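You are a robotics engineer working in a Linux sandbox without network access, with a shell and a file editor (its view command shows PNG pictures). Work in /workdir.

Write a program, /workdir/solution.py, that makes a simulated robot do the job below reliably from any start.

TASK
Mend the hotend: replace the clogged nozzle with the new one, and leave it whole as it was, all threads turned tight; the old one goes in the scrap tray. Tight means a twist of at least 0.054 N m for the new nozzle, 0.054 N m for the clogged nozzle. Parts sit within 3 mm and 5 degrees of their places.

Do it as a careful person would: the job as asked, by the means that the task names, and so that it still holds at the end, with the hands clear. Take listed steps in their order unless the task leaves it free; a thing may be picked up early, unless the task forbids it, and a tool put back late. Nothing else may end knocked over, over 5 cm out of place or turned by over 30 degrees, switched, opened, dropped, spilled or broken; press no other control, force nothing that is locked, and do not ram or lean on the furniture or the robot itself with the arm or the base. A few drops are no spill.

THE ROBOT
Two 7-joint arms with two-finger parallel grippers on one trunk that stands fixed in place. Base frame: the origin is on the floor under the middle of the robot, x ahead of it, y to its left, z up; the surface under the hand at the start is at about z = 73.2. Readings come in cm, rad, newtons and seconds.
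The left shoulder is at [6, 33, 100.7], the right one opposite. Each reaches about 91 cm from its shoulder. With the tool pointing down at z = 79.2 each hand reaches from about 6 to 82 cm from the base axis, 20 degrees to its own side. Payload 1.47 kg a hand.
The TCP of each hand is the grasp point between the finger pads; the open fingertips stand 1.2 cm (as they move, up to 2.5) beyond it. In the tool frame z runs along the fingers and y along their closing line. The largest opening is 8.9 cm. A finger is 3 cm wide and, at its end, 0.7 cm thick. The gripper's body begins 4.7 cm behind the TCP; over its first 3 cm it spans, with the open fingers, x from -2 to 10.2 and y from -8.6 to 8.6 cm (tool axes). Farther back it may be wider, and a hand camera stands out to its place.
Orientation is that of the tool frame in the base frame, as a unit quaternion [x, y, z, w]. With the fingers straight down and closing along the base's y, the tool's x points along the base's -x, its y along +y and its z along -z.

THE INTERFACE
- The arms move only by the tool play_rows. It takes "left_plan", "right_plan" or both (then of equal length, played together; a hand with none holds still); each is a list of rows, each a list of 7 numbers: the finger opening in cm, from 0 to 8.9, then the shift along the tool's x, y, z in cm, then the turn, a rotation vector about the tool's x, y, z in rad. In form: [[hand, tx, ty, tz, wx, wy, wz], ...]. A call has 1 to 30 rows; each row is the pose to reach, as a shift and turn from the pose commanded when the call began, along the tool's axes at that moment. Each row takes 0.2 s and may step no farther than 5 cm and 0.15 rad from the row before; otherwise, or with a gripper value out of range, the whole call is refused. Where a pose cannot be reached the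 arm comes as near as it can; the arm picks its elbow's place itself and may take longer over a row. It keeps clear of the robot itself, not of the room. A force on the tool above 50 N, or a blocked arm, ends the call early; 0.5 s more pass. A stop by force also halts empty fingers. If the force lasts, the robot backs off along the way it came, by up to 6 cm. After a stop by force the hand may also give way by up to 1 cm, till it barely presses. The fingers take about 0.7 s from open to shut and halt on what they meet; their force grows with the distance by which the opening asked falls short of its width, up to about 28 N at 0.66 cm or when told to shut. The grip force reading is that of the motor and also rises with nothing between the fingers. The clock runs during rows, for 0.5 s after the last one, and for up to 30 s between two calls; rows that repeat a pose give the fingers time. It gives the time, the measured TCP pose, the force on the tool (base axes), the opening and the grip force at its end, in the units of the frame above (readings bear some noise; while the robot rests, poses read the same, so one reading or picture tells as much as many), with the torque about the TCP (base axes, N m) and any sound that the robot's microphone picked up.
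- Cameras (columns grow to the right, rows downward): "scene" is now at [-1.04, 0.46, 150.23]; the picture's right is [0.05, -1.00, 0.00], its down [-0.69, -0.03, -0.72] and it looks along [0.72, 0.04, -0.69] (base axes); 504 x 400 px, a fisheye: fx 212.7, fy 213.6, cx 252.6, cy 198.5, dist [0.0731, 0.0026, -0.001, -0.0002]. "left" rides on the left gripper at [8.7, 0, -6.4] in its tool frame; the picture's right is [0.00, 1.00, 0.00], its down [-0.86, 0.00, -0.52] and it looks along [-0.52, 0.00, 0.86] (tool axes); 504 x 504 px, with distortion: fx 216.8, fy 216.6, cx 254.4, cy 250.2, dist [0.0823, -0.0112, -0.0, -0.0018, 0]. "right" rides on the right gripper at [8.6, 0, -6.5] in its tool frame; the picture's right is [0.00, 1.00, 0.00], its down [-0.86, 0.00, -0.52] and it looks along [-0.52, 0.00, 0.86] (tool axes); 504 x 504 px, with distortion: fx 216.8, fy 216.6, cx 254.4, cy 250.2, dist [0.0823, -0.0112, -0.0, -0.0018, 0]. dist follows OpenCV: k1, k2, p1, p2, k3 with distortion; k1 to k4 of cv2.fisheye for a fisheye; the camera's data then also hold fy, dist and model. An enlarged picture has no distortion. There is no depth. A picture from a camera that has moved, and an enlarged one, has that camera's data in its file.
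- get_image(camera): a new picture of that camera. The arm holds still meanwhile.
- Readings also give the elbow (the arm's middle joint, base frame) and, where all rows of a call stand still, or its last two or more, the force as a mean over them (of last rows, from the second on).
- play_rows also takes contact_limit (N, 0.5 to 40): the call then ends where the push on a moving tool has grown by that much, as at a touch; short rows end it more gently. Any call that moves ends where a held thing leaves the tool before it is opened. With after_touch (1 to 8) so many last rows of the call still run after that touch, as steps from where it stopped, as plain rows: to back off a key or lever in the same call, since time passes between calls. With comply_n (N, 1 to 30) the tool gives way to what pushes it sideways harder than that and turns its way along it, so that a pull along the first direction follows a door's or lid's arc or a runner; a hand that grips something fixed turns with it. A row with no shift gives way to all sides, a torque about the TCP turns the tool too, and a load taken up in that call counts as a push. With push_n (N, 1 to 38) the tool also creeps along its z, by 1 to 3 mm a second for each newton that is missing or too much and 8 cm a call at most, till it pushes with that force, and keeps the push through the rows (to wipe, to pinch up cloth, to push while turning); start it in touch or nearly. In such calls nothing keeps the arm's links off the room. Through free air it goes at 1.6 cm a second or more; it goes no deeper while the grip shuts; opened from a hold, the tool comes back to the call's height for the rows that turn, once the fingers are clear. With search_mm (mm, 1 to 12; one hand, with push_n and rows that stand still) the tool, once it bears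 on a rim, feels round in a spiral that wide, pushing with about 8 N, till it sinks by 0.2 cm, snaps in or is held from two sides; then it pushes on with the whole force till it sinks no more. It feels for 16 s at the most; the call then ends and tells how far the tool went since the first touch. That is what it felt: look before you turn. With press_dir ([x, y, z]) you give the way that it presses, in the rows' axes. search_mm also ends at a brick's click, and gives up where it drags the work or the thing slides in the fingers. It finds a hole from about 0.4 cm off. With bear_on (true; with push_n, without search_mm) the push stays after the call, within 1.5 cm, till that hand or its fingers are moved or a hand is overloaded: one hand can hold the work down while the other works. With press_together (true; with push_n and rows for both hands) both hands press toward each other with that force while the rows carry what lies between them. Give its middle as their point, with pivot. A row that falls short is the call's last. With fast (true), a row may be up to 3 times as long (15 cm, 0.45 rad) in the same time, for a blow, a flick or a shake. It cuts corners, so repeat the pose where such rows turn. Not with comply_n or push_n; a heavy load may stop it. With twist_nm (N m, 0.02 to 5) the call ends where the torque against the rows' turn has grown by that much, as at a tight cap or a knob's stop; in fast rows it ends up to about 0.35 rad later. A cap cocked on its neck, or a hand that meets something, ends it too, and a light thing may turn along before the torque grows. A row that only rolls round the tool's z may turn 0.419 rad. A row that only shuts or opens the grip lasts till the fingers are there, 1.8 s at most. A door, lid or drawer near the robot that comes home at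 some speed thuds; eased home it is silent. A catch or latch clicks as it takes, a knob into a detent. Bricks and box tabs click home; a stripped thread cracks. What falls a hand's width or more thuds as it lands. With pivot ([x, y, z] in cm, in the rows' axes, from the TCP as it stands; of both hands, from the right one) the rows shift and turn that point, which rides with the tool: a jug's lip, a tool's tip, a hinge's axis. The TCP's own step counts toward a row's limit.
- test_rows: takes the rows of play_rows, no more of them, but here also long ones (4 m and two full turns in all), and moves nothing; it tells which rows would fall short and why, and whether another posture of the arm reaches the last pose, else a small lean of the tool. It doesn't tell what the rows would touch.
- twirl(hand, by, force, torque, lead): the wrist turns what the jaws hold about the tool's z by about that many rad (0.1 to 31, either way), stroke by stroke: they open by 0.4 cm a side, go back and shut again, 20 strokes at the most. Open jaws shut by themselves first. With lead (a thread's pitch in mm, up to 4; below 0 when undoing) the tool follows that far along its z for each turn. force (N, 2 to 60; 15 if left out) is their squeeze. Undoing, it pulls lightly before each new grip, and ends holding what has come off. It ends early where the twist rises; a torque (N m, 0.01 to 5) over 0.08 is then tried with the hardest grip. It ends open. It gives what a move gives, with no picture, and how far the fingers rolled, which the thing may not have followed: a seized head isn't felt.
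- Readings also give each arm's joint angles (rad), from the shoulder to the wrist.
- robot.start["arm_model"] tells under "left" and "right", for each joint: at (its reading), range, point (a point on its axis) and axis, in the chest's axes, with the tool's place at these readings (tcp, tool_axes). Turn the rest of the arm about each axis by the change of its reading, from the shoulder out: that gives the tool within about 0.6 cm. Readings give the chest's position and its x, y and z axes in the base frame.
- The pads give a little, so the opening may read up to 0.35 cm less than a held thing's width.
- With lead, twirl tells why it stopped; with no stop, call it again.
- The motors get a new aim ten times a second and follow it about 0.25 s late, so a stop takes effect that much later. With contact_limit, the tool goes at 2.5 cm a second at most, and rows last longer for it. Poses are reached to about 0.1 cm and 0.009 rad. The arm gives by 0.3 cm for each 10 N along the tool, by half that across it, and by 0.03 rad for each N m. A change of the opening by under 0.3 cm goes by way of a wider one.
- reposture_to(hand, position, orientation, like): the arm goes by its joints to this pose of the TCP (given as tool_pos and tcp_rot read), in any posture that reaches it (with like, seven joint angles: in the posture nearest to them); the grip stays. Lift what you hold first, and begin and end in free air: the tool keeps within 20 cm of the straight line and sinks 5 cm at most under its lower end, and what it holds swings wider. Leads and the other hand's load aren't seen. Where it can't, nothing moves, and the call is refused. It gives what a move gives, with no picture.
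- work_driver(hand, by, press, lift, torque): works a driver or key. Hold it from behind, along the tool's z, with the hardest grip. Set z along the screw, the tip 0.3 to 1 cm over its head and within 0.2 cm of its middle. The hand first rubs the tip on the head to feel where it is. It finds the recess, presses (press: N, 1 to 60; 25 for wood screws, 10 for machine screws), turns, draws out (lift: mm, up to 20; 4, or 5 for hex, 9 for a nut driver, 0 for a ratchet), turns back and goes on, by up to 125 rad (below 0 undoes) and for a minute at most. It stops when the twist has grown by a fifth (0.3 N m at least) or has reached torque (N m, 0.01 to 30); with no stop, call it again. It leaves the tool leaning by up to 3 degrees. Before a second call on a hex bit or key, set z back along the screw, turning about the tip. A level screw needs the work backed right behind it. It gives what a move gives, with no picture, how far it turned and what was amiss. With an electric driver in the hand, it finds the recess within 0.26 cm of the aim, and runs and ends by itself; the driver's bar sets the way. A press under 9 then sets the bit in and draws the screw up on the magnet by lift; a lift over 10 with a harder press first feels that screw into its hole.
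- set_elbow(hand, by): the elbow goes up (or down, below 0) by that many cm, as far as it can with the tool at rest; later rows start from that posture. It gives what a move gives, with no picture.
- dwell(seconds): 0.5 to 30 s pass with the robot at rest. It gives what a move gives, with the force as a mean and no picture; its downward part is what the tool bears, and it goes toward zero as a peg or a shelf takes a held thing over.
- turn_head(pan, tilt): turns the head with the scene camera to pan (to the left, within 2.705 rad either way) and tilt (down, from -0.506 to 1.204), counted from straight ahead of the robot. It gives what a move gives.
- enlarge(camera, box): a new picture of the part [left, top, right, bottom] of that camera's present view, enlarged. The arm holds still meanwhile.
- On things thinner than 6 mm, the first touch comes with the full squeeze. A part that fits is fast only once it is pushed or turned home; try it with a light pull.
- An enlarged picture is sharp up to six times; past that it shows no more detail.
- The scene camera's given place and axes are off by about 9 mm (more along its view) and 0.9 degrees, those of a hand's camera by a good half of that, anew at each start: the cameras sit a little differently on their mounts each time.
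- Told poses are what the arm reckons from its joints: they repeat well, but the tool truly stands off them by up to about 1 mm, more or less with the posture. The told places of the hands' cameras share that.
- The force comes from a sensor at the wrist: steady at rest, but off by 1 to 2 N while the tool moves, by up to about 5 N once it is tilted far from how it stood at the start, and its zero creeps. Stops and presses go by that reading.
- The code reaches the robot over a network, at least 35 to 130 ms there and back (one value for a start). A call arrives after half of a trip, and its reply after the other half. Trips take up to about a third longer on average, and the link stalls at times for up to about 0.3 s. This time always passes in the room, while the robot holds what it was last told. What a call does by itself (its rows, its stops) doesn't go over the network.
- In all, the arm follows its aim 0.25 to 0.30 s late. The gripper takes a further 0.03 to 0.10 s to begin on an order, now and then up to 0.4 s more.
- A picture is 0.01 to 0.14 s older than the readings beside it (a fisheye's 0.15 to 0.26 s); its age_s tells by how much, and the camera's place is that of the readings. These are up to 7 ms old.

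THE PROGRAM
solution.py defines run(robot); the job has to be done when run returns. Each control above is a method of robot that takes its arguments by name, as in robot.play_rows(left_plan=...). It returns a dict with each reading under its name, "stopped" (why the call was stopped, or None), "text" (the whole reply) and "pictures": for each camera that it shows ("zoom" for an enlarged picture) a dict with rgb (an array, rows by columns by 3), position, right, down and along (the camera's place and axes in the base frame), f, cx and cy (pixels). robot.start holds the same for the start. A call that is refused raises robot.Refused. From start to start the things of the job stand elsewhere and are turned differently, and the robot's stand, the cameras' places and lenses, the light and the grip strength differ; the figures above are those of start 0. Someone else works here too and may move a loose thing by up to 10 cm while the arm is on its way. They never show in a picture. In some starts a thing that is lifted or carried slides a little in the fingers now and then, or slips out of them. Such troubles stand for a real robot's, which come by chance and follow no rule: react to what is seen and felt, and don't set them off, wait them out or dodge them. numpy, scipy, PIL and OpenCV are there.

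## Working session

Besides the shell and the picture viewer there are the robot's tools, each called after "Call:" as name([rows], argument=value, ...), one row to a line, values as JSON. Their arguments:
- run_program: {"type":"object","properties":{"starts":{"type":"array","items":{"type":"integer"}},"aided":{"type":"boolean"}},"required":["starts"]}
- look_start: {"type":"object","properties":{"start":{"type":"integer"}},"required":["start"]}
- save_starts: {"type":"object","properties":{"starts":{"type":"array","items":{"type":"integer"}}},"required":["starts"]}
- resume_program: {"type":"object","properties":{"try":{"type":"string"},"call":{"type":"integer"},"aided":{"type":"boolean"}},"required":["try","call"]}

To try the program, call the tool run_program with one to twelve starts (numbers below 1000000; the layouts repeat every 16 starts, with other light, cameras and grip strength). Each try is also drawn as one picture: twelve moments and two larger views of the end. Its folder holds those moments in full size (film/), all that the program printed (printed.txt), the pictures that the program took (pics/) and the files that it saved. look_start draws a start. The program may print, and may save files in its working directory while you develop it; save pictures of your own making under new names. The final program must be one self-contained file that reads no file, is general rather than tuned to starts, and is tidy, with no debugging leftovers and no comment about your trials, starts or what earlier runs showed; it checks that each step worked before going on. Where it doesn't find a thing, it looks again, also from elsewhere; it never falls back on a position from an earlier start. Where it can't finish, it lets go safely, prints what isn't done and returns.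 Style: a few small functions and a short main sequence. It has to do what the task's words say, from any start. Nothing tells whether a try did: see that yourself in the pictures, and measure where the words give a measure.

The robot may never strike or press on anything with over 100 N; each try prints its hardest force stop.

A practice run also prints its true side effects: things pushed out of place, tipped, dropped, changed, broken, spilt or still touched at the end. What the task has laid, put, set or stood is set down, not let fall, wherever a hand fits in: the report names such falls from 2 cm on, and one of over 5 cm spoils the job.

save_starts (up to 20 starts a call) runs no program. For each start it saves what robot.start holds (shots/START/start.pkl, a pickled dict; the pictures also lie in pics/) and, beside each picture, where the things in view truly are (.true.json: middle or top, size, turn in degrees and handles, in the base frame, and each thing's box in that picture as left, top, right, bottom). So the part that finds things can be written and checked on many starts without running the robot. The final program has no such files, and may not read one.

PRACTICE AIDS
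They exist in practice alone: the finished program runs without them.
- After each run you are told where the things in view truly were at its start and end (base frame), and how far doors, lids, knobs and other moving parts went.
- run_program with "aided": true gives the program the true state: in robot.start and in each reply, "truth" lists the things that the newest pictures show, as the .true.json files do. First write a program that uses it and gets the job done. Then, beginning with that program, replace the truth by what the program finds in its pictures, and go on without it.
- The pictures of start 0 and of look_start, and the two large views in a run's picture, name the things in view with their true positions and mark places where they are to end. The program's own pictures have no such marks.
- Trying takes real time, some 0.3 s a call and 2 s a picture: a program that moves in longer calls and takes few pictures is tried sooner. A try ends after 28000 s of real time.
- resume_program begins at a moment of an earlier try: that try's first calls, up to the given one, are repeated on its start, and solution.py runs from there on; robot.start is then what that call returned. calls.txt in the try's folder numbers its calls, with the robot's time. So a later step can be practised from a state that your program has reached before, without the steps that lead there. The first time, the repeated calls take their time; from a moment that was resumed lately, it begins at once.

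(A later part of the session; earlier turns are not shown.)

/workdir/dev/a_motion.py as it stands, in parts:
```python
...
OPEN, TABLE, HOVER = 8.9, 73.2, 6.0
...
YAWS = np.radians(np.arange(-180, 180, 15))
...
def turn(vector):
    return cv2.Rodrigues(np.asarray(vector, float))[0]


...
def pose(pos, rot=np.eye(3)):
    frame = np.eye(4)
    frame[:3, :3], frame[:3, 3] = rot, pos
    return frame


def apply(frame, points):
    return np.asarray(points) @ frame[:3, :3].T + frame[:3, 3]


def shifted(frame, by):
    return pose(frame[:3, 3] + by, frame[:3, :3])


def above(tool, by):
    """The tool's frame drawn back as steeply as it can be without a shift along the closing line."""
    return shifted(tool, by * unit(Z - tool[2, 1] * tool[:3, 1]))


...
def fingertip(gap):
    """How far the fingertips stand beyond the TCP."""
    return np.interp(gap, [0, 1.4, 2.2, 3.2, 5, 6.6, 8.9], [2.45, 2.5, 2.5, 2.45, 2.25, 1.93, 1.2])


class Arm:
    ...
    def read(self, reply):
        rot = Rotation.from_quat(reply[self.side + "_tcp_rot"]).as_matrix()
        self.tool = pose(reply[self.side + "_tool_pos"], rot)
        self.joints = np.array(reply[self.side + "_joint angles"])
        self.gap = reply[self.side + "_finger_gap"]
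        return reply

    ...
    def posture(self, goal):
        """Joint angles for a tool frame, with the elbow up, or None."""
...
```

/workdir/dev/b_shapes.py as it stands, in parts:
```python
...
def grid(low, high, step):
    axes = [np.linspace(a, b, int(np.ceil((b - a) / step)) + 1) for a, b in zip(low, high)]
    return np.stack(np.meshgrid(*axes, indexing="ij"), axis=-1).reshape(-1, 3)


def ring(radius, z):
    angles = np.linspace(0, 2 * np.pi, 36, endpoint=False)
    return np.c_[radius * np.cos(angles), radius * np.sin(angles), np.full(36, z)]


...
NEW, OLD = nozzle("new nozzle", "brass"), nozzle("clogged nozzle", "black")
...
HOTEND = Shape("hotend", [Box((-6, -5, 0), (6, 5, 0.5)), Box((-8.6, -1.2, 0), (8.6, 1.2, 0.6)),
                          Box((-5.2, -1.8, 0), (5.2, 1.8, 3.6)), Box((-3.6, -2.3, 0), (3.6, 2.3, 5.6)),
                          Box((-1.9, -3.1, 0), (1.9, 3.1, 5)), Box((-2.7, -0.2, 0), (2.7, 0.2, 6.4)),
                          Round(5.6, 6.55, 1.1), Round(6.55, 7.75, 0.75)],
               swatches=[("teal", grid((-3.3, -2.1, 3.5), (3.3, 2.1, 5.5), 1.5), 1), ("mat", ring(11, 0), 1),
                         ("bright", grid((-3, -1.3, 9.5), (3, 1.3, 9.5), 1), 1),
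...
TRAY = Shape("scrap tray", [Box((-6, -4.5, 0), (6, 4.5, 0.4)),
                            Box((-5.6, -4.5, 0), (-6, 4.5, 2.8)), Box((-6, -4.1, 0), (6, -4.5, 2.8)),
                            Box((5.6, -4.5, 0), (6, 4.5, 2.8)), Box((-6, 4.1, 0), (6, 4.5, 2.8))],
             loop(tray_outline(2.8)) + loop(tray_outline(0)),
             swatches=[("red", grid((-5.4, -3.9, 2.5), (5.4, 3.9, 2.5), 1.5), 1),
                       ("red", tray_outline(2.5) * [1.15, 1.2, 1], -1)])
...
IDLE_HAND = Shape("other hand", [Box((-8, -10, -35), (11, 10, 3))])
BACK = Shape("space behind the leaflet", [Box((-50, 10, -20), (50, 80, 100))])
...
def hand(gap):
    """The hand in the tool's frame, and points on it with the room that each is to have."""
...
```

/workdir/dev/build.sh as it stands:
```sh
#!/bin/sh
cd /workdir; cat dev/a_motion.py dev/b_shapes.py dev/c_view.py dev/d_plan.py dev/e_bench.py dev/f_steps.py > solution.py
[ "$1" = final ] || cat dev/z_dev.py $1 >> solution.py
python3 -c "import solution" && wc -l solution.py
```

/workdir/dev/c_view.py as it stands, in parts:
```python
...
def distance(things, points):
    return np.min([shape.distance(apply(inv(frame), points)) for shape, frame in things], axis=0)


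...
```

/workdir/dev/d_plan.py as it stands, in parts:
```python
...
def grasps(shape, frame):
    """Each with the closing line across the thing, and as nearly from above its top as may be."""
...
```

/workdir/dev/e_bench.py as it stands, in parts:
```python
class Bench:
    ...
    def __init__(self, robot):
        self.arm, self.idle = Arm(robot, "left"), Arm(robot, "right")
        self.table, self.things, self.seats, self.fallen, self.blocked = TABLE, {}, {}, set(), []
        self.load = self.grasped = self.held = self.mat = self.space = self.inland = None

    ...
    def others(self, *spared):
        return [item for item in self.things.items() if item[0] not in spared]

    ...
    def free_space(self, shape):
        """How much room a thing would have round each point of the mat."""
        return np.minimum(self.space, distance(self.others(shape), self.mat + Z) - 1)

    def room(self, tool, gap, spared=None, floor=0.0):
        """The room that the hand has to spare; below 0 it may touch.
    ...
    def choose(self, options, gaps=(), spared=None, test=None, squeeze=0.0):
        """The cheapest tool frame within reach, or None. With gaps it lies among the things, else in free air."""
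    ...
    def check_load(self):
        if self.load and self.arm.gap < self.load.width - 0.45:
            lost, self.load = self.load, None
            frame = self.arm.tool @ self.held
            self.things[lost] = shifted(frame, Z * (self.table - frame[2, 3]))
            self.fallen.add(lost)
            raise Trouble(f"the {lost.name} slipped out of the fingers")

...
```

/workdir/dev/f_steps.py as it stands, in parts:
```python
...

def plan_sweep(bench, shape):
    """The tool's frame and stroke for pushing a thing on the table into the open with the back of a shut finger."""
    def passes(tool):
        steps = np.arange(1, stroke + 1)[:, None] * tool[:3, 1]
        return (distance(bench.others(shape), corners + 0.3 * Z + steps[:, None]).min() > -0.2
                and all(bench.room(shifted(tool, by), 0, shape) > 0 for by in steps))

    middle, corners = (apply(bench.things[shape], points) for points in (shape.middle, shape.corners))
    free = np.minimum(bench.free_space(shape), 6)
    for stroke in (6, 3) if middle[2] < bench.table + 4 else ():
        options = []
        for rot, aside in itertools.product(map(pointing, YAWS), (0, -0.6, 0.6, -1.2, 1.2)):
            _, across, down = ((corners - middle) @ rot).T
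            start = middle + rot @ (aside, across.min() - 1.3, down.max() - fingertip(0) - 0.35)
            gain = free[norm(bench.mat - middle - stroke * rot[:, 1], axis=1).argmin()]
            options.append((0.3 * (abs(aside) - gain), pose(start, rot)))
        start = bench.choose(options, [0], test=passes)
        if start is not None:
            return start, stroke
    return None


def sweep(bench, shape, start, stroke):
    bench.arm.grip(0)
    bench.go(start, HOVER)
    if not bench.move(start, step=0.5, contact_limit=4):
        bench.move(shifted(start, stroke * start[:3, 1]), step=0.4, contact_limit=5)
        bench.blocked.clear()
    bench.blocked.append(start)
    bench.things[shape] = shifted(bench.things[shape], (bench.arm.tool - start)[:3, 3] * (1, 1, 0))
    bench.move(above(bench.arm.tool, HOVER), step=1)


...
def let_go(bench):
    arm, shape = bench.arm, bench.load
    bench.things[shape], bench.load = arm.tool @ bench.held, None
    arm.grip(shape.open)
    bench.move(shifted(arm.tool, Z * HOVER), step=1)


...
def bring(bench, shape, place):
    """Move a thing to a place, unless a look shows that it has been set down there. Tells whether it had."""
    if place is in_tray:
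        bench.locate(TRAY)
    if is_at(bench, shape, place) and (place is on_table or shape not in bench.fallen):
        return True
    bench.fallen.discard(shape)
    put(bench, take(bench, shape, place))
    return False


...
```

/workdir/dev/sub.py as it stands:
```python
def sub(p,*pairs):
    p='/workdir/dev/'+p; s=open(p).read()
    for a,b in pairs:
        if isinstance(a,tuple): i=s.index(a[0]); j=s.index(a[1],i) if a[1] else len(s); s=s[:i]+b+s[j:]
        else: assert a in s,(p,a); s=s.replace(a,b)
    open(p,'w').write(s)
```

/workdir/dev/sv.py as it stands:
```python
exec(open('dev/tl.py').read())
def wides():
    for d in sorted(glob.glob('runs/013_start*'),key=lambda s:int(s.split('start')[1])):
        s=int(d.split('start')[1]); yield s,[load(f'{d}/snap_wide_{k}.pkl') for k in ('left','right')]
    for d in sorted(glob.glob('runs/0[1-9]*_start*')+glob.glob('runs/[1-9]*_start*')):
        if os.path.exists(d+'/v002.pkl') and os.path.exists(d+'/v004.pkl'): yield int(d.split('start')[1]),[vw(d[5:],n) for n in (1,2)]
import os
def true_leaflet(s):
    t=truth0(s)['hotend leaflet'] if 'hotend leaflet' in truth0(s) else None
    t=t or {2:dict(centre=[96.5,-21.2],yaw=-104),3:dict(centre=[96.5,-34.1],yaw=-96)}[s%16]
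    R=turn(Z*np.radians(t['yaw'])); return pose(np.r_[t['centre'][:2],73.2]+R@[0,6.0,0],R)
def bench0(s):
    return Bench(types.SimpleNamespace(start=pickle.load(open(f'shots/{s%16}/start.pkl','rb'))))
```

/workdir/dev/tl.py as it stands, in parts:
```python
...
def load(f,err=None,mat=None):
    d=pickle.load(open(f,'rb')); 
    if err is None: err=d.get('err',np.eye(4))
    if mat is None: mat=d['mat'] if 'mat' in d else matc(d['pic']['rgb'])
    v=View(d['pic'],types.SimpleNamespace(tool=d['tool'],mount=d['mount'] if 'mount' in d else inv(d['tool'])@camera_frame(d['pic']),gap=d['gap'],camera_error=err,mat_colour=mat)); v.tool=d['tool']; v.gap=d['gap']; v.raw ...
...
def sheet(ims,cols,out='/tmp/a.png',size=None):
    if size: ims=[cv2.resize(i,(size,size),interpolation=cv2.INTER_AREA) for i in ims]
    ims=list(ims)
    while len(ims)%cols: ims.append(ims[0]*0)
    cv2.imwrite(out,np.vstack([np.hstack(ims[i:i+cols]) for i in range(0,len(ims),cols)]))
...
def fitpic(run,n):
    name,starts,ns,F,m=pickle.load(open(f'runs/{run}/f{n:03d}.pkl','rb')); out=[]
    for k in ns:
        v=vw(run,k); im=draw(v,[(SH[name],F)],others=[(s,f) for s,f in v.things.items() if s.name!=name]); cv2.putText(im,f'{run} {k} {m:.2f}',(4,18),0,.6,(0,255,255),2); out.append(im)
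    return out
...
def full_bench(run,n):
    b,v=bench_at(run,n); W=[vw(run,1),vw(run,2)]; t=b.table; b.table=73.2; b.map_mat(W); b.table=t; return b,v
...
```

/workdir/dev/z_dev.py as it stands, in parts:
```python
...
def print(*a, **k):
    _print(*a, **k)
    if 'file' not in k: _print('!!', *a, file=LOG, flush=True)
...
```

Call:
run_program(starts=[252,0,1,2,3,5,6,8], aided=true)

```text
start 252: the program ran to its end; ended at 469 s after 173 calls; force stops 0; side effects: none; picture: runs/052_start252/film.png
truly, at the start (base frame, cm): new nozzle middle [70.6, 10.4, 74.9], turned 133.0 degrees; heater cover middle [59.0, 2.5, 81.0], turned -180.0 degrees; fan duct middle [59.0, 2.5, 80.8], turned -180.0 degrees; scrap top [71.3, -11.4, 73.6], turned -174.0 degrees; hotend leaflet middle [67.6, -28.5, 86.5], turned -180.0 degrees; scrap tray middle [71.3, -11.4, 74.6], turned -174.0 degrees
truly, at the end (base frame, cm): new nozzle middle [70.6, 10.4, 74.9], turned 133.0 degrees; heater cover middle [48.0, -5.1, 74.4], turned -180.0 degrees; fan duct middle [43.0, 10.9, 75.1], turned -180.0 degrees; clogged nozzle middle [76.2, -13.5, 74.3], turned 159.0 degrees; scrap top [71.3, -11.4, 73.6], turned -174.0 degrees; scrap tray middle [71.3, -11.4, 74.6], turned -174.0 degrees; hotend leaflet middle [67.6, -28.5, 86.5], turned -180.0 degrees
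Setback: the clogged nozzle slipped out of the fingers.
Setback: there is no room for the hand within its reach.
The hotend is mended.

start 0: the program ran to its end; ended at 751 s after 321 calls; force stops 0; side effects: none; picture: runs/052_start0/film.png
truly, at the start (base frame, cm): new nozzle middle [47.7, -7.2, 73.9], turned 66.0 degrees; heater cover middle [59.0, -2.5, 81.0], turned -180.0 degrees; fan duct middle [59.0, -2.5, 80.8], turned -180.0 degrees; clogged nozzle middle [59.0, -2.5, 81.2], turned -180.0 degrees; scrap top [74.3, -1.4, 73.6], turned -148.0 degrees; hotend leaflet middle [65.7, -33.2, 86.5], turned -178.0 degrees
truly, at the end (base frame, cm): new nozzle middle [47.7, -7.2, 73.9], turned 66.0 degrees; heater cover middle [59.1, 7.9, 74.4], turned -150.0 degrees; fan duct middle [43.0, 6.1, 75.1], turned 180.0 degrees; clogged nozzle middle [66.1, -4.7, 73.9], turned -140.0 degrees; scrap top [74.9, -1.2, 73.6], turned -149.0 degrees; scrap tray middle [74.9, -1.2, 74.6], turned -149.0 degrees; hotend leaflet middle [65.7, -33.2, 86.5], turned -178.0 degrees
Setback: the clogged nozzle slipped out of the fingers.
Setback: there is no room for the hand within its reach.
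Setback: there is no room for the hand within its reach.
Setback: there is no room for the hand within its reach.
Setback: there is no room for the hand within its reach.
Setback: there is no room for the hand within its reach.
Setback: there is no room for the hand within its reach.
Setback: the fingers met something on the way to the clogged nozzle.
Setback: there is no room for the hand within its reach.
Setback: there is no room for the hand within its reach.
Setback: there is no room for the hand within its reach.
Setback: there is no room for the hand within its reach.
Stopped: there is no room for the hand within its reach. Not done: put the clogged nozzle in the scrap tray.

start 1: the program ran to its end; ended at 898 s after 346 calls; force stops 0; side effects: none; picture: runs/052_start1/film.png
truly, at the start (base frame, cm): new nozzle middle [47.6, -9.0, 74.9], turned -52.0 degrees; heater cover middle [59.0, 2.5, 81.0], turned -180.0 degrees; fan duct middle [59.0, 2.5, 80.8], turned -180.0 degrees; clogged nozzle middle [59.0, 2.5, 81.2], turned 180.0 degrees; scrap top [72.0, 11.0, 73.6], turned 163.0 degrees; hotend leaflet middle [62.6, -28.7, 86.5], turned 171.0 degrees; scrap tray middle [72.0, 11.0, 74.6], turned 163.0 degrees
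truly, at the end (base frame, cm): new nozzle middle [47.6, -9.0, 74.9], turned -52.0 degrees; heater cover middle [55.0, 13.0, 74.4], turned -180.0 degrees; fan duct middle [43.0, 10.9, 75.1], turned 180.0 degrees; clogged nozzle middle [66.3, 8.2, 73.9], turned -75.0 degrees; scrap top [72.1, 12.1, 73.6], turned 159.0 degrees; scrap tray middle [72.1, 12.1, 74.6], turned 159.0 degrees; hotend leaflet middle [62.6, -28.7, 86.5], turned 171.0 degrees; terminal plug middle [98.2, 1.7, 75.0], turned 180.0 degrees
Setback: the clogged nozzle slipped out of the fingers.
Setback: the fingers had no room round the clogged nozzle.
Setback: the fingers had no room round the clogged nozzle.
Setback: the fingers had no room round the clogged nozzle.
Setback: there is no room for the hand within its reach.
Setback: there is no room for the hand within its reach.
Setback: there is no room for the hand within its reach.
Setback: there is no room for the hand within its reach.
Setback: there is no room for the hand within its reach.
Setback: there is no room for the hand within its reach.
Setback: there is no room for the hand within its reach.
Setback: there is no room for the hand within its reach.
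Stopped: there is no room for the hand within its reach. Not done: put the clogged nozzle in the scrap tray.

start 2: the program ran to its end; ended at 384 s after 183 calls; force stops 0; side effects: none; picture: runs/052_start2/film.png
truly, at the start (base frame, cm): new nozzle middle [79.4, -21.3, 74.9], turned -131.0 degrees; heater cover middle [72.5, -16.0, 81.0], turned -90.0 degrees; fan duct middle [72.5, -16.0, 80.8], turned -90.0 degrees; scrap top [63.0, 2.6, 73.6], turned -78.0 degrees; scrap tray middle [63.0, 2.6, 74.6], turned -78.0 degrees
truly, at the end (base frame, cm): new nozzle middle [79.4, -21.3, 74.9], turned -131.0 degrees; heater cover middle [67.0, -27.0, 74.4], turned -90.0 degrees; fan duct middle [63.0, -31.9, 75.1], turned -60.0 degrees; clogged nozzle middle [64.3, 1.7, 74.3], turned 32.0 degrees; scrap top [63.0, 2.7, 73.6], turned -78.0 degrees; hotend leaflet middle [96.5, -21.2, 86.5], turned -104.0 degrees; scrap tray middle [63.0, 2.7, 74.6], turned -78.0 degrees
Setback: the clogged nozzle slipped out of the fingers.
The hotend is mended.

start 3: the program ran to its end; ended at 396 s after 182 calls; force stops 0; side effects: none; picture: runs/052_start3/film.png
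truly, at the start (base frame, cm): new nozzle middle [79.9, -35.2, 74.9], turned 117.0 degrees; heater cover middle [72.5, -26.0, 81.0], turned -90.0 degrees; fan duct middle [72.5, -26.0, 80.8], turned -90.0 degrees; scrap top [66.3, -3.8, 73.6], turned -81.0 degrees; flat fuse middle [68.3, 16.0, 75.0], turned 0.0 degrees; scrap tray middle [66.3, -3.8, 74.6], turned -81.0 degrees; flat fuse middle [68.3, 22.0, 75.0], turned 0.0 degrees; terminal plug middle [73.3, 13.2, 75.0], turned -90.0 degrees; terminal plug middle [73.3, 19.0, 74.9], turned -90.0 degrees; terminal plug middle [73.3, 24.8, 74.9], turned -90.0 degrees
truly, at the end (base frame, cm): new nozzle middle [79.9, -35.2, 74.9], turned 117.0 degrees; heater cover middle [62.1, -27.0, 74.4], turned -120.0 degrees; fan duct middle [63.0, -41.0, 75.1], turned -90.0 degrees; clogged nozzle middle [67.5, -4.5, 75.3], turned 85.0 degrees; scrap top [66.3, -3.8, 73.6], turned -81.0 degrees; hotend leaflet middle [96.5, -34.1, 86.5], turned -96.0 degrees; scrap tray middle [66.3, -3.8, 74.6], turned -81.0 degrees
Setback: the clogged nozzle slipped out of the fingers.
The hotend is mended.

start 5: the program ran to its end; ended at 663 s after 302 calls; force stops 0; side effects: ph clogged was dropped, not set down; picture: runs/052_start5/film.png
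truly, at the start (base frame, cm): new nozzle middle [46.5, -8.6, 74.9], turned 13.0 degrees; heater cover middle [59.0, 2.5, 81.0], turned -180.0 degrees; fan duct middle [59.0, 2.5, 80.8], turned -180.0 degrees; clogged nozzle middle [59.0, 2.5, 81.2], turned 180.0 degrees; scrap top [75.3, 0.1, 73.6], turned -162.0 degrees; hotend leaflet middle [57.5, -26.2, 86.5], turned 170.0 degrees; scrap tray middle [75.3, 0.1, 74.6], turned -162.0 degrees
truly, at the end (base frame, cm): new nozzle middle [46.5, -8.6, 74.9], turned 13.0 degrees; heater cover middle [67.0, 13.0, 74.4], turned 180.0 degrees; fan duct middle [43.0, 10.9, 75.1], turned 180.0 degrees; clogged nozzle middle [66.6, -0.5, 73.9], turned -142.0 degrees; scrap top [75.3, 0.1, 73.6], turned -162.0 degrees; scrap tray middle [75.3, 0.1, 74.6], turned -162.0 degrees; hotend leaflet middle [57.5, -26.2, 86.5], turned 170.0 degrees; terminal plug middle [98.2, 1.7, 75.0], turned 180.0 degrees
Setback: the clogged nozzle slipped out of the fingers.
Setback: there is no room for the hand within its reach.
Setback: there is no room for the hand within its reach.
Setback: there is no room for the hand within its reach.
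Setback: there is no room for the hand within its reach.
Setback: there is no room for the hand within its reach.
Setback: there is no room for the hand within its reach.
Setback: there is no room for the hand within its reach.
Setback: there is no room for the hand within its reach.
Setback: there is no room for the hand within its reach.
Setback: there is no room for the hand within its reach.
Setback: there is no room for the hand within its reach.
Stopped: there is no room for the hand within its reach. Not done: put the clogged nozzle in the scrap tray.

start 6: the program ran to its end; ended at 350 s after 153 calls; force stops 0; side effects: ph clogged was dropped, not set down; picture: runs/052_start6/film.png
truly, at the start (base frame, cm): new nozzle middle [47.6, 0.3, 74.9], turned 148.0 degrees; heater cover middle [59.0, 2.5, 81.0], turned -180.0 degrees; fan duct middle [59.0, 2.5, 80.8], turned -180.0 degrees; clogged nozzle middle [59.0, 2.5, 81.2], turned -180.0 degrees; scrap top [66.1, 12.2, 73.6], turned 158.0 degrees; hotend leaflet middle [72.4, -19.6, 86.5], turned -176.0 degrees; scrap tray middle [66.1, 12.2, 74.6], turned 158.0 degrees
truly, at the end (base frame, cm): new nozzle middle [47.6, 0.3, 74.9], turned 148.0 degrees; heater cover middle [52.1, 14.0, 74.4], turned 180.0 degrees; fan duct middle [43.0, 10.9, 75.1], turned 180.0 degrees; clogged nozzle middle [72.0, 11.4, 74.3], turned 160.0 degrees; scrap top [67.1, 12.6, 73.6], turned 159.0 degrees; hotend leaflet middle [72.4, -19.6, 86.5], turned -176.0 degrees; scrap tray middle [67.1, 12.6, 74.6], turned 159.0 degrees
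Setback: the clogged nozzle slipped out of the fingers.
Setback: the fingers had no room round the clogged nozzle.
The hotend is mended.

start 8: the program ran to its end; ended at 448 s after 205 calls; force stops 0; side effects: none; picture: runs/052_start8/film.png
truly, at the start (base frame, cm): new nozzle middle [49.2, 5.1, 74.9], turned -44.0 degrees; heater cover middle [59.0, -2.5, 81.0], turned -180.0 degrees; fan duct middle [59.0, -2.5, 80.8], turned -180.0 degrees; clogged nozzle middle [59.0, -2.5, 81.2], turned -180.0 degrees; scrap top [79.1, 1.9, 73.6], turned 145.0 degrees; hotend leaflet middle [65.9, -23.4, 86.5], turned 176.0 degrees
truly, at the end (base frame, cm): new nozzle middle [49.2, 5.1, 74.9], turned -44.0 degrees; heater cover middle [59.0, 8.1, 74.4], turned 179.0 degrees; fan duct middle [40.0, 6.0, 75.1], turned -180.0 degrees; clogged nozzle middle [76.7, 4.7, 74.3], turned -121.0 degrees; scrap top [79.1, 1.8, 73.6], turned 145.0 degrees; hotend leaflet middle [65.9, -23.4, 86.5], turned 176.0 degrees; scrap tray middle [79.1, 1.8, 74.6], turned 145.0 degrees
Setback: the clogged nozzle slipped out of the fingers.
The hotend is mended.
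```

```bash
cd /workdir; dev/build.sh final
```

```text
1210 solution.py
```

```bash
cd /workdir; for s in 0 1 5 6 252; do echo == $s; sed -n '/XXXX drop/,$p' runs/052_start$s/log.txt | grep -E "XXXX|fit clogged|sweep|reach |stopped|sight" | cut -c1-190 | head -9; done; cat > /tmp/t3.py <<'EOF'
exec(open('dev/sv.py').read())
import re
ims=[]
for s in 0,1,5,6,252:
    run=f'052_start{s}'; L=open(f'runs/{run}/log.txt').read()
    n=int(re.findall(r'fit clogged nozzle v \[\d+, (\d+)\] merit 0.[3-9]',L)[-1]); print(run,n); ims+=fitpic(run,n)
sheet(ims,4,size=350)
EOF
python3 /tmp/t3.py
```

```text
== 0
[115 271] XXXX drop clogged nozzle [67.34 -4.32 85.58] yaw -55 tilt 7
[133 301]   fit clogged nozzle v [30, 31] merit 0.00 at [70.57 -0.86 71.46] axis [-0.4   0.92  0.  ] hd -157 shift [-4.22  3.46 -3.45]  err [ 3.77  5.45 -2.44] 85 2.1s
[139 310]   fit clogged nozzle v [32, 33] merit 0.08 at [62.43 -0.34 74.59] axis [-0.98 -0.03  0.18] hd -88 shift [ 1.71  2.12 -6.27]  err [-5.39  4.31  1.  ] 85 1.8s
[139 310]   fit clogged nozzle v [32, 33] merit 0.14 at [60.13  0.48 74.52] axis [ 0.13 -0.19  0.97] hd -84 shift [-0.35  0.54  1.32]  err [-5.74  4.84  2.32] 85 2.8s
[142 321]   sight clogged nozzle [34] 0.10 [67.07 -5.92 73.22] 0 0.0s
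[148 326]   fit clogged nozzle v [35, 36] merit 0.27 at [67.13 -6.12 73.97] axis [-0.61  0.79  0.  ] hd -142 shift [-1.01  1.18 -1.  ]  err [-0.04 -0.04  0.07] 85 3.0s
[148 326]   fit clogged nozzle v [35, 36] merit 0.27 at [67.13 -6.12 73.97] axis [-0.61  0.79  0.  ] hd -142 shift [-0.  0.  0.]  err [-0.04 -0.03  0.07] 85 5.2s
[151 346]   fit clogged nozzle v [36, 37] merit 0.40 at [67.05 -6.14 73.84] axis [-0.58  0.81  0.07] hd -145 shift [-0.03  0.01 -0.02]  err [-0.07 -0.02  0.06] 85 3.3s
[151 346] reach clogged nozzle None
== 1
[115 284] XXXX drop clogged nozzle [68.23  6.42 86.26] yaw -70 tilt -2
[133 313]   fit clogged nozzle v [30, 31] merit 0.00 at [73.01 11.68 73.19] axis [-0.  0.  1.] hd 60 shift [0. 0. 0.]  err [3.   6.69 1.04] 90 2.8s
[139 324]   fit clogged nozzle v [32, 33] merit 0.14 at [57.32  5.52 75.  ] axis [0.99 0.03 0.14] hd 92 shift [ 0.05  3.05 -5.89]  err [-10.94   0.58   1.35] 90 2.6s
[139 324]   fit clogged nozzle v [32, 33] merit 0.14 at [57.33  5.52 74.99] axis [0.99 0.03 0.14] hd 92 shift [ 0.01 -0.   -0.01]  err [-10.94   0.58   1.33] 90 4.0s
[142 337]   sight clogged nozzle [34] 0.64 [70.52  4.67 73.19] 0 0.0s
[148 344]   fit clogged nozzle v [35, 36] merit 0.50 at [68.69  6.11 73.91] axis [ 0.79 -0.62  0.  ] hd 52 shift [-0.44  0.37 -1.03]  err [0.07 0.03 0.01] 90 3.4s
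[153 369] sweep clogged nozzle [71.03  2.18 76.04] way [-0.5   0.87] to [69.55  4.78 82.03] 0.2s
[167 393]   fit clogged nozzle v [39, 40] merit 0.24 at [67.66  7.08 73.83] axis [ 0.97 -0.23  0.  ] hd 77 shift [ 0.74 -1.01 -0.08]  err [ 0.06 -0.02 -0.07] 90 3.3s
[167 393]   fit clogged nozzle v [39, 40] merit 0.24 at [67.66  7.08 73.83] axis [ 0.97 -0.23  0.  ] hd 77 shift [ 0. -0. -0.]  err [ 0.06 -0.02 -0.07] 90 5.8s
== 5
[113 277] XXXX drop clogged nozzle [67.48 -1.54 85.99] yaw -51 tilt 6
[131 308]   fit clogged nozzle v [30, 31] merit 0.00 at [74.96 -1.43 73.17] axis [-0.13  0.22  0.97] hd -91 shift [-0.1  -0.03 -0.04]  err [ 8.14 -0.54  0.96] 90 2.3s
[137 322]   fit clogged nozzle v [32, 33] merit 0.15 at [57.65  6.03 76.96] axis [ 0.97 -0.23  0.  ] hd 76 shift [ 0.29  3.03 -4.19]  err [-7.25  6.12  3.06] 90 2.6s
[137 322]   fit clogged nozzle v [32, 33] merit 0.18 at [60.06  5.55 75.36] axis [ 0.11 -0.13  0.99] hd -2 shift [ 0.91 -0.29  0.12]  err [-6.35  5.83  3.18] 90 4.2s
[140 338]   fit clogged nozzle v [33, 34] merit 0.07 at [60.07  5.56 75.35] axis [ 0.11 -0.13  0.99] hd -3 shift [ 0.01  0.01 -0.01]  err [-6.33  5.84  3.17] 90 2.7s
[140 338]   fit clogged nozzle v [33, 34] merit 0.12 at [59.13  6.32 75.88] axis [-0.55 -0.42  0.72] hd -19 shift [-2.1   0.24  0.06]  err [-8.44  6.08  3.23] 90 4.5s
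[143 354]   sight clogged nozzle [35] 0.31 [67.05 -1.33 73.2 ] 0 0.0s
[149 360]   fit clogged nozzle v [36, 37] merit 0.50 at [67.72 -1.72 73.87] axis [-0.61  0.79  0.  ] hd -142 shift [-0.41  1.   -1.08]  err [ 0.04  0.16 -0.03] 90 3.4s
[149 360] reach clogged nozzle None
== 6
[115 282] XXXX drop clogged nozzle [64.44  8.9  85.8 ] yaw -87 tilt -1
[133 304]   fit clogged nozzle v [30, 31] merit 0.58 at [71.06 12.75 74.33] axis [-0.65 -0.76  0.  ] hd -40 shift [ 2.58 -1.42 -0.63]  err [0.02 0.01 0.03] 90 2.3s
[138 322] sweep clogged nozzle [67.44 12.01 76.46] way [1. 0.] to [70.44 11.95 82.49] 0.0s
[152 344]   fit clogged nozzle v [34, 35] merit 0.38 at [72.61 13.05 74.3 ] axis [-0.36 -0.93  0.  ] hd -21 shift [-0.93 -0.01 -0.03]  err [-0.03  0.02  0.  ] 90 3.0s
== 252
[115 284] XXXX drop clogged nozzle [66.83 -9.27 85.77] yaw -54 tilt 11
[133 314]   fit clogged nozzle v [30, 31] merit 0.23 at [ 75.82 -15.18  73.86] axis [0.5  0.87 0.  ] hd 150 shift [ 6.09 -1.23 -1.1 ]  err [ 0.49 -0.16 -0.44] 90 2.6s
[133 314]   fit clogged nozzle v [30, 31] merit 0.16 at [ 75.37 -14.84  73.92] axis [0.46 0.89 0.  ] hd 153 shift [-0.52  0.38  0.06]  err [-0.03  0.22 -0.38] 90 4.2s
[136 331]   fit clogged nozzle v [31, 32] merit 0.19 at [ 75.71 -14.83  73.9 ] axis [0.35 0.94 0.  ] hd 159 shift [ 0.16  0.09 -0.02]  err [ 0.13  0.31 -0.4 ] 90 2.7s
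[136 331]   fit clogged nozzle v [31, 32] merit 0.21 at [ 76.83 -11.83  74.04] axis [-0.37 -0.92 -0.12] hd 159 shift [-0.14 -0.26 -0.07]  err [-0.02  0.05 -0.47] 90 4.4s
[142 352]   fit clogged nozzle v [33, 34] merit 0.11 at [57.98  5.4  75.88] axis [0. 0. 1.] hd -3 shift [-1.03  2.88 -3.6 ]  err [-18.22  18.9    3.33] 90 2.8s
[142 352]   fit clogged nozzle v [33, 34] merit 0.14 at [58.53  5.51 75.36] axis [-0.29 -0.15  0.94] hd -11 shift [ 0.04 -0.16 -0.62]  err [-18.18  18.75   2.71] 90 4.4s
[145 367]   sight clogged nozzle [35] 0.34 [ 74.86 -15.37  75.02] 105 0.1s
[151 378]   fit clogged nozzle v [36, 37] merit 0.32 at [ 76.77 -11.81  74.3 ] axis [-0.35 -0.94  0.  ] hd -20 shift [-0.4   1.47 -0.72]  err [-0.05  0.05  0.  ] 90 2.7s
052_start0 82
052_start1 87
052_start5 77
052_start6 35
052_start252 43
```

View /tmp/a.png

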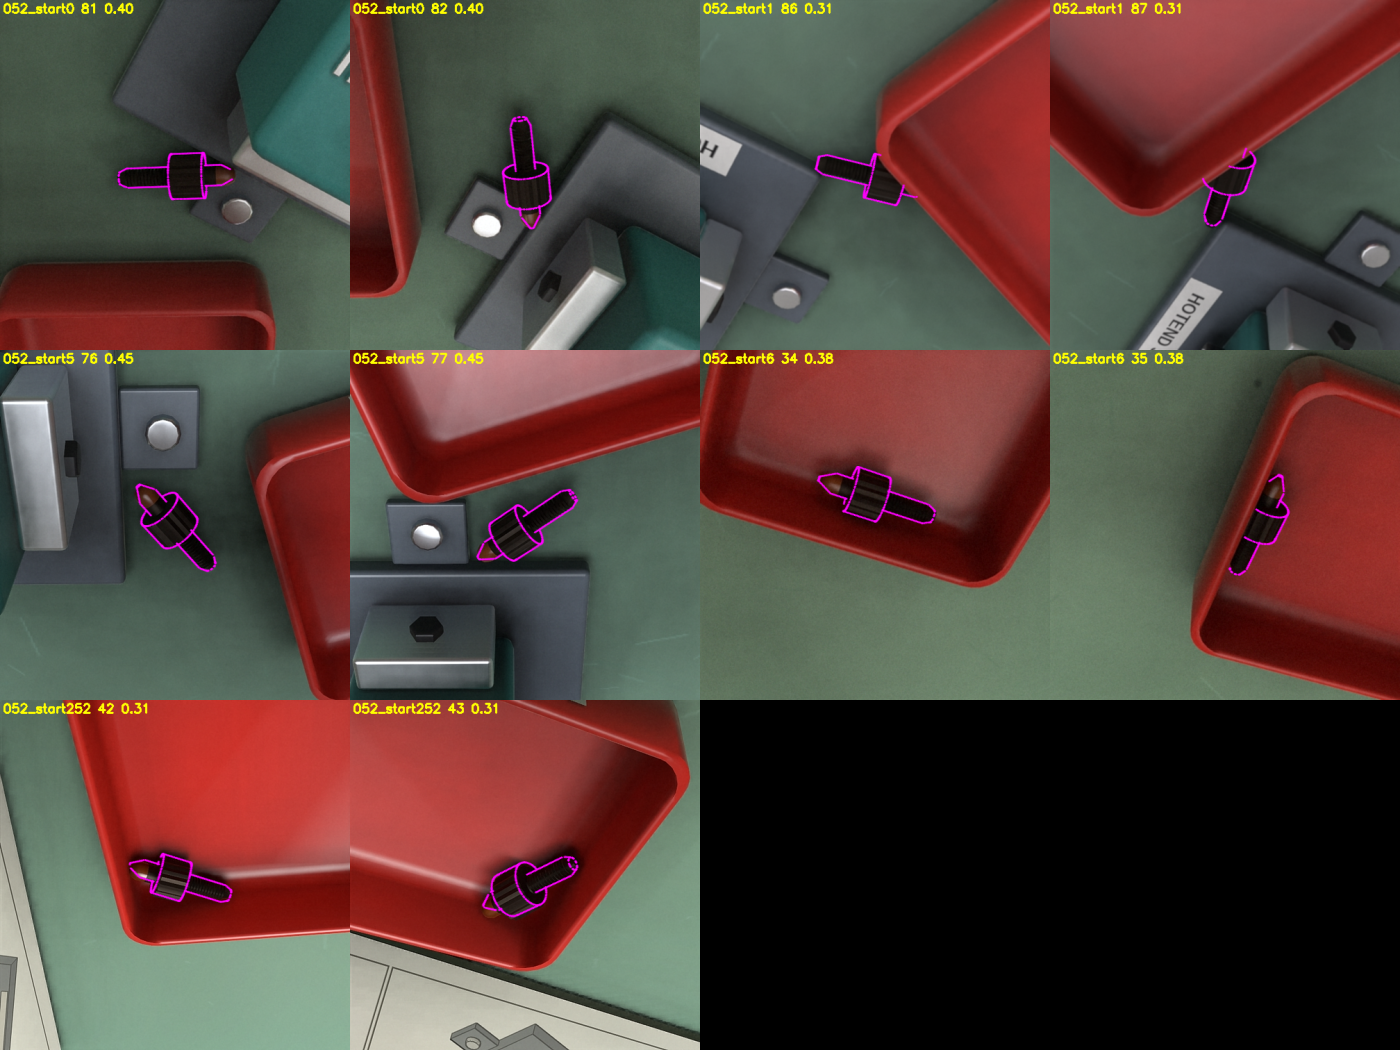

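```bash
cd /workdir; cat > dev/mc.py <<'EOF'
exec(open('dev/sv.py').read())
import re,sys,multiprocessing as mp
cv2.setNumThreads(1)
def cases():
    out=[]
    for s,n in (0,82),(1,87),(5,77),(6,35),(252,43),(0,37),(1,36):
        run=f'052_start{s}'; out.append((run,n,pickle.load(open(f'runs/{run}/f{n:03d}.pkl','rb'))[3]))
    rng=np.random.default_rng(1)
    for s in 0,1,5,6,252,2,3,8:
        run=f'052_start{s}'; b,v=full_bench(run,30); k=0
        while k<10:
            c=b.things[HOTEND][:3,3]+rng.uniform(0,1)*(b.things[TRAY]-b.things[HOTEND])[:3,3]+np.r_[rng.normal(0,4,2),0]; c[2]=b.table+0.68
            if np.all(abs(apply(inv(b.things[TRAY]),c))[:2]<(6,4.5)): c[2]+=.41
            R=turn(Z*rng.uniform(0,6.3))@turn(X*np.pi/2); F=pose(c-R@OLD.middle,R); P=apply(F,OLD.corners)
            if distance(b.others(OLD),P).min()>0 and distance(b.others(OLD),P[P[:,2]>c[2]-.3]).min()<0.3: out.append((run,30,F)); k+=1
    return out
EOF
cat > /tmp/t3.py <<'EOF'
exec(open('dev/mc.py').read())
def job(c):
    run,n,F=c; b,v=full_bench(run,n); b.things[OLD]=F; r=[]
    for op,depth in (3.2,.35),(2.2,.35),(3.2,.1),(2.2,.1):
        OLD.hold=(2.07,depth)
        r.append(b.choose(grasps(OLD,F),(1.4,op),OLD,squeeze=.25) is not None)
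    OLD.hold=(2.07,.35)
    src=open('dev/f_steps.py').read(); src=src[src.index('def plan_sweep'):src.index('def sweep')]
    for h in '0.35','0.8':
        g=dict(globals()); exec(src.replace('- 0.35','- '+h),g); r.append(g['plan_sweep'](b,OLD) is not None)
    return r+[np.all(abs(apply(inv(b.things[TRAY]),apply(F,OLD.middle)))[:2]<(6,4.5))]
with mp.Pool(2) as P: A=np.array(P.map(job,cases()))
print(A[:7]*1); A=A[7:]
for name,B in ('outside',A[~A[:,-1]]),('in tray',A[A[:,-1]]):
    print(name,len(B),B.sum(0),'now',(B[:,0]|B[:,4]).sum(),'+high sweep',B[:,[0,4,5]].any(1).sum(),'+narrow',B[:,[0,1,4,5]].any(1).sum(),'+shallow',B[:,:6].any(1).sum())
EOF
time python3 /tmp/t3.py
```

```text
[[0 0 1 1 0 1 0]
 [0 0 0 0 0 1 0]
 [0 1 1 1 0 1 0]
 [0 0 0 0 0 0 1]
 [0 0 0 0 0 0 1]
 [0 0 1 1 0 1 0]
 [0 0 0 0 1 1 0]]
outside 55 [25 32 33 37 40 50  0] now 44 +high sweep 50 +narrow 50 +shallow 51
in tray 25 [ 4  7  5  9 10 10 25] now 12 +high sweep 12 +narrow 13 +shallow 14
real	3m1.405s
user	5m41.485s
sys	0m0.707s
```

```bash
cd /workdir; python3 - <<'EOF'
exec(open('dev/sub.py').read())
sub('f_steps.py',
(("def plan_sweep","def sweep"),
'''def plan_sweep(bench, shape):
    """The tool's frame and stroke for pushing a thing on the table into the open with the back of a shut finger."""
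    middle, corners = (apply(bench.things[shape], points) for points in (shape.middle, shape.corners))
    others, free = bench.others(shape), np.minimum(bench.free_space(shape), 6)
    leeway = min(distance(others, corners + 0.15 * Z).min() - 0.03, -0.12)
    for stroke in (6, 3, 2) if middle[2] < bench.table + 4 else ():
        options, steps = [], np.linspace(0, stroke, 13)[:, None]
        for rot in map(pointing, YAWS):
            if distance(others, corners + 0.15 * Z + steps[:, None] * rot[:, 1]).min() > leeway:
                _, across, down = ((corners - middle) @ rot).T
                end = middle + stroke * rot[:, 1]
                gain = free[norm(bench.mat - end, axis=1).argmin()] + 3 * min(distance(others, end[None] + 1.5 * Z), 2)
                options += [(0.3 * (abs(aside) - gain) + lift, pose(middle + rot @ (
                    aside, across.min() - 1.3, down.max() - fingertip(0) - lift), rot))
                    for aside in (0, -0.6, 0.6, -1.2, 1.2) for lift in (0.35, 0.8)]
        start = bench.choose(options, [0], test=lambda tool: all(
            bench.room(shifted(tool, by), 0, shape) > 0 for by in steps[2::2] * tool[:3, 1]))
        if start is not None:
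            return start, stroke
    return None


'''),
('''    bench.things[shape], bench.load = arm.tool @ bench.held, None
''','''    bench.things[shape], bench.load, bench.retakes = arm.tool @ bench.held, None, 0
'''),
('''(place is on_table or shape not in bench.fallen):
        return True
    bench.fallen.discard(shape)
''','''(place is on_table or bench.retakes <= 0):
        return True
    bench.retakes -= 1
'''))
sub('e_bench.py',
('''        self.table, self.things, self.seats, self.fallen, self.blocked = TABLE, {}, {}, set(), []
''','''        self.table, self.things, self.seats, self.blocked = TABLE, {}, {}, []
        # How many more times a thing that has fallen into its place is to be taken up, to be set down properly.
        self.retakes = 0
'''),
('''            lost, self.load = self.load, None
''','''            lost, self.load, self.retakes = self.load, None, 4
'''),
('''            self.fallen.add(lost)
''',''))
EOF
grep -n fallen dev/[a-f]_*.py dev/x_*.py dev/z_dev.py; cat > /tmp/t3.py <<'EOF'
exec(open('dev/mc.py').read())
def job(c):
    run,n,F=c; b,v=full_bench(run,n); b.things[OLD]=F
    im=np.full((300,300,3),255,np.uint8); o=apply(F,OLD.middle)
    px=lambda P: np.rint(150+(np.atleast_2d(P)-o)[:,:2]*(14,-14)).astype(np.int32)
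    def dr(sh,T,col,parts=None):
        for p in parts or sh.parts: cv2.polylines(im,[cv2.convexHull(px(apply(T,p.corners)))],True,col,1)
    for sh,T in b.others(OLD,IDLE_HAND,BACK): dr(sh,T,(90,90,90))
    res=9; t=time.process_time(); dt=0
    for k in range(4):
        dr(OLD,b.things[OLD],(0,0,255) if k else (0,0,0))
        if b.choose(grasps(OLD,b.things[OLD]),(1.4,3.2),OLD,squeeze=.25) is not None: res=k; break
        t=time.process_time(); p=plan_sweep(b,OLD); dt=max(dt,time.process_time()-t)
        if not p: break
        h=hand(0)[0]; dr(h,p[0],(255,0,0),h.parts[0:1]+h.parts[3:4])
        b.things[OLD]=shifted(b.things[OLD],(p[1]-.5)*p[0][:3,1])
    cv2.putText(im,str(res),(4,24),0,.9,(0,120,0),2)
    return res,np.all(abs(apply(inv(b.things[TRAY]),o))[:2]<(6,4.5)),dt,im
with mp.Pool(2) as P: R=P.map(job,cases())
A=np.array([r[:2] for r in R]).astype(int); print(A[:7,0],max(r[2] for r in R)); B=A[7:]
for k in 0,1: print('in tray' if k else 'outside',np.bincount(B[B[:,1]==k,0],minlength=10))
sheet([r[3] for r in R[:7]]+[r[3] for r in R[7:] if r[0]==9 and not r[1]][:9]+[r[3] for r in R[7:] if r[0]==9 and r[1]][:4],5)
EOF
time python3 /tmp/t3.py
```

```text
dev/e_bench.py:9:        # How many more times a thing that has fallen into its place is to be taken up, to be set down properly.
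[1 1 1 9 9 9 1] 7.9825762300000065
outside [25 12  1  0  0  0  0  0  0 17]
in tray [ 4  0  1  0  0  0  0  0  0 20]
real	1m25.664s
user	2m35.541s
sys	0m0.493s
```

View /tmp/a.png

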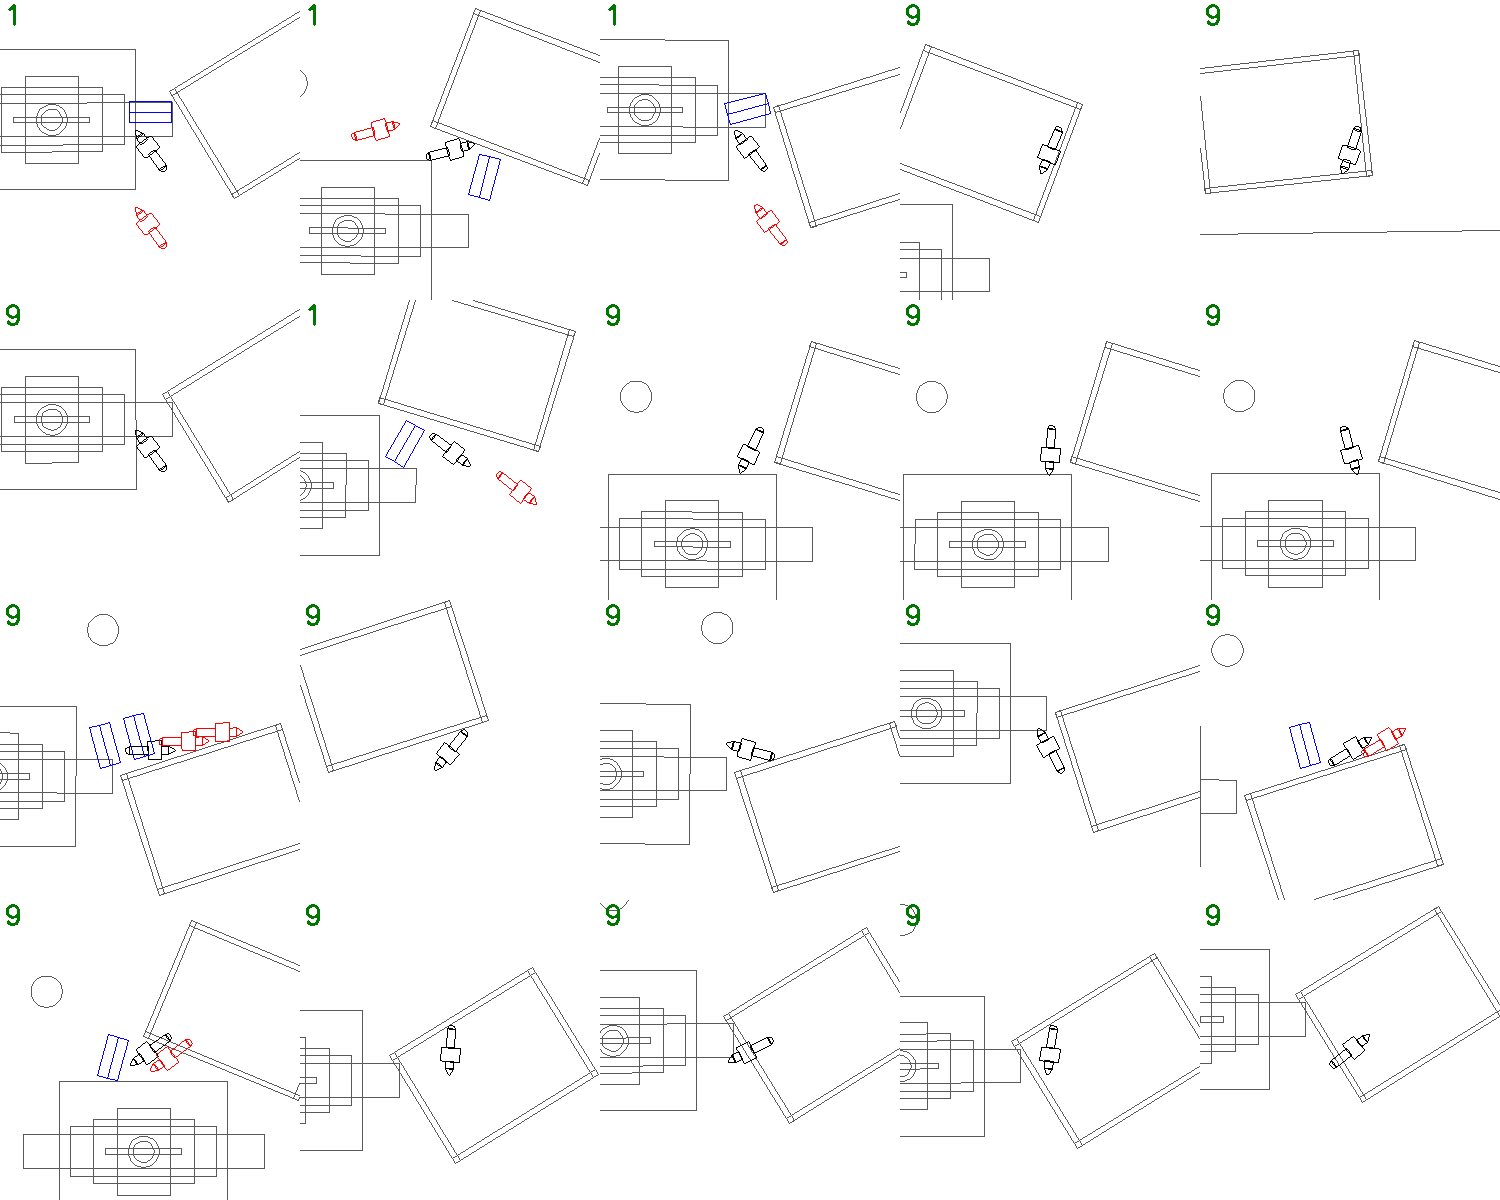

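```bash
cd /workdir; python3 - <<'EOF'
s=open('dev/mc.py').read()
s=s.replace("P=apply(F,OLD.corners)","P=apply(F,np.vstack([OLD.corners,grid((0,0,0),(0,0,3.5),.1)]+[ring(.29,z) for z in np.arange(.3,3.1,.2)]+[ring(.67,z) for z in (1.8,2.05,2.3)]))")
s=s.replace("return out","pickle.dump(out,open('/tmp/cases.pkl','wb')); return out").replace("    out=[]\n","    if os.path.exists('/tmp/cases.pkl'): return pickle.load(open('/tmp/cases.pkl','rb'))\n    out=[]\n")
open('dev/mc.py','w').write(s)
EOF
cat > /tmp/t4.py <<'EOF'
exec(open('dev/mc.py').read())
def why(b,tool,gap,sp):
    _,pts,need=hand(round(gap,1)); P=apply(tool,pts); r=[((distance([t],P)-need).min(),t[0].name,pts[(distance([t],P)-need).argmin()].round(1).tolist()) for t in b.others(sp)]
    return min(r)
for i,(run,n,F) in enumerate(cases()[:40]):
    b,v=full_bench(run,n); b.things[OLD]=F
    if np.all(abs(apply(inv(b.things[TRAY]),apply(F,OLD.middle)))[:2]<(6,4.5)): continue
    if b.choose(grasps(OLD,F),(1.4,3.2),OLD,squeeze=.25) is None and not plan_sweep(b,OLD):
        G=[(min(b.room(t,g,OLD) for g in (1.4,3.2)),k,t) for k,(c,t) in enumerate(grasps(OLD,F)) if b.arm.posture(t) is not None]
        r,k,t=max(G); print(i,run,apply(F,OLD.middle).round(1),len(G),'%.2f'%r,ori(t),why(b,t,3.2,OLD),'hover %.2f'%b.room(above(t,HOVER),3.2,OLD,floor=4))
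EOF
time python3 /tmp/t4.py
```

```text
5 052_start0 [66.  -4.7 74. ] 90 -0.27 [66.486 -5.355 76.129] yaw 125 tilt 0 (np.float64(-0.2241501914891802), 'hotend', [-1.5, -2.0, 2.4]) hover 1.48
14 052_start0 [66.7 -5.5 73.9] 90 -0.20 [66.437 -6.893 76.053] yaw -99 tilt 0 (np.float64(-0.19999999999999035), 'hotend', [-0.3, -2.4, 2.4]) hover 1.86
19 052_start1 [63.5  9.3 73.9] 153 -0.32 [63.464  8.855 76.127] yaw -94 tilt -20 (np.float64(-0.32422397401288006), 'scrap tray', [0.9, 2.0, 1.1]) hover 2.95
21 052_start1 [62.9  9.2 73.9] 142 -0.28 [62.768  9.743 76.017] yaw -73 tilt 0 (np.float64(-0.2847050022112981), 'scrap tray', [-1.5, 2.0, 0.5]) hover 2.35
22 052_start1 [63.9  9.1 73.9] 162 -0.36 [63.774  8.765 76.127] yaw -106 tilt -20 (np.float64(-0.34365859717404046), 'scrap tray', [-0.3, 2.4, 1.1]) hover 3.34
24 052_start1 [64.4  8.3 73.9] 58 -0.38 [63.852  8.499 76.264] yaw 157 tilt 20 (np.float64(-0.38433534670729497), 'scrap tray', [1.5, -2.0, 1.1]) hover 1.59
25 052_start1 [75.1  3.6 73.9] 60 -0.27 [75.116  3.617 76.264] yaw 97 tilt -20 (np.float64(-0.2201257185020163), 'scrap tray', [-1.5, -1.6, -0.2]) hover 3.56
35 052_start5 [66.5  4.7 73.9] 108 -0.35 [67.229  4.555 76.033] yaw 167 tilt 0 (np.float64(-0.29999999999999033), 'hotend', [-1.5, 1.6, 2.4]) hover 2.63
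real	0m47.800s
user	0m47.697s
sys	0m0.222s
```

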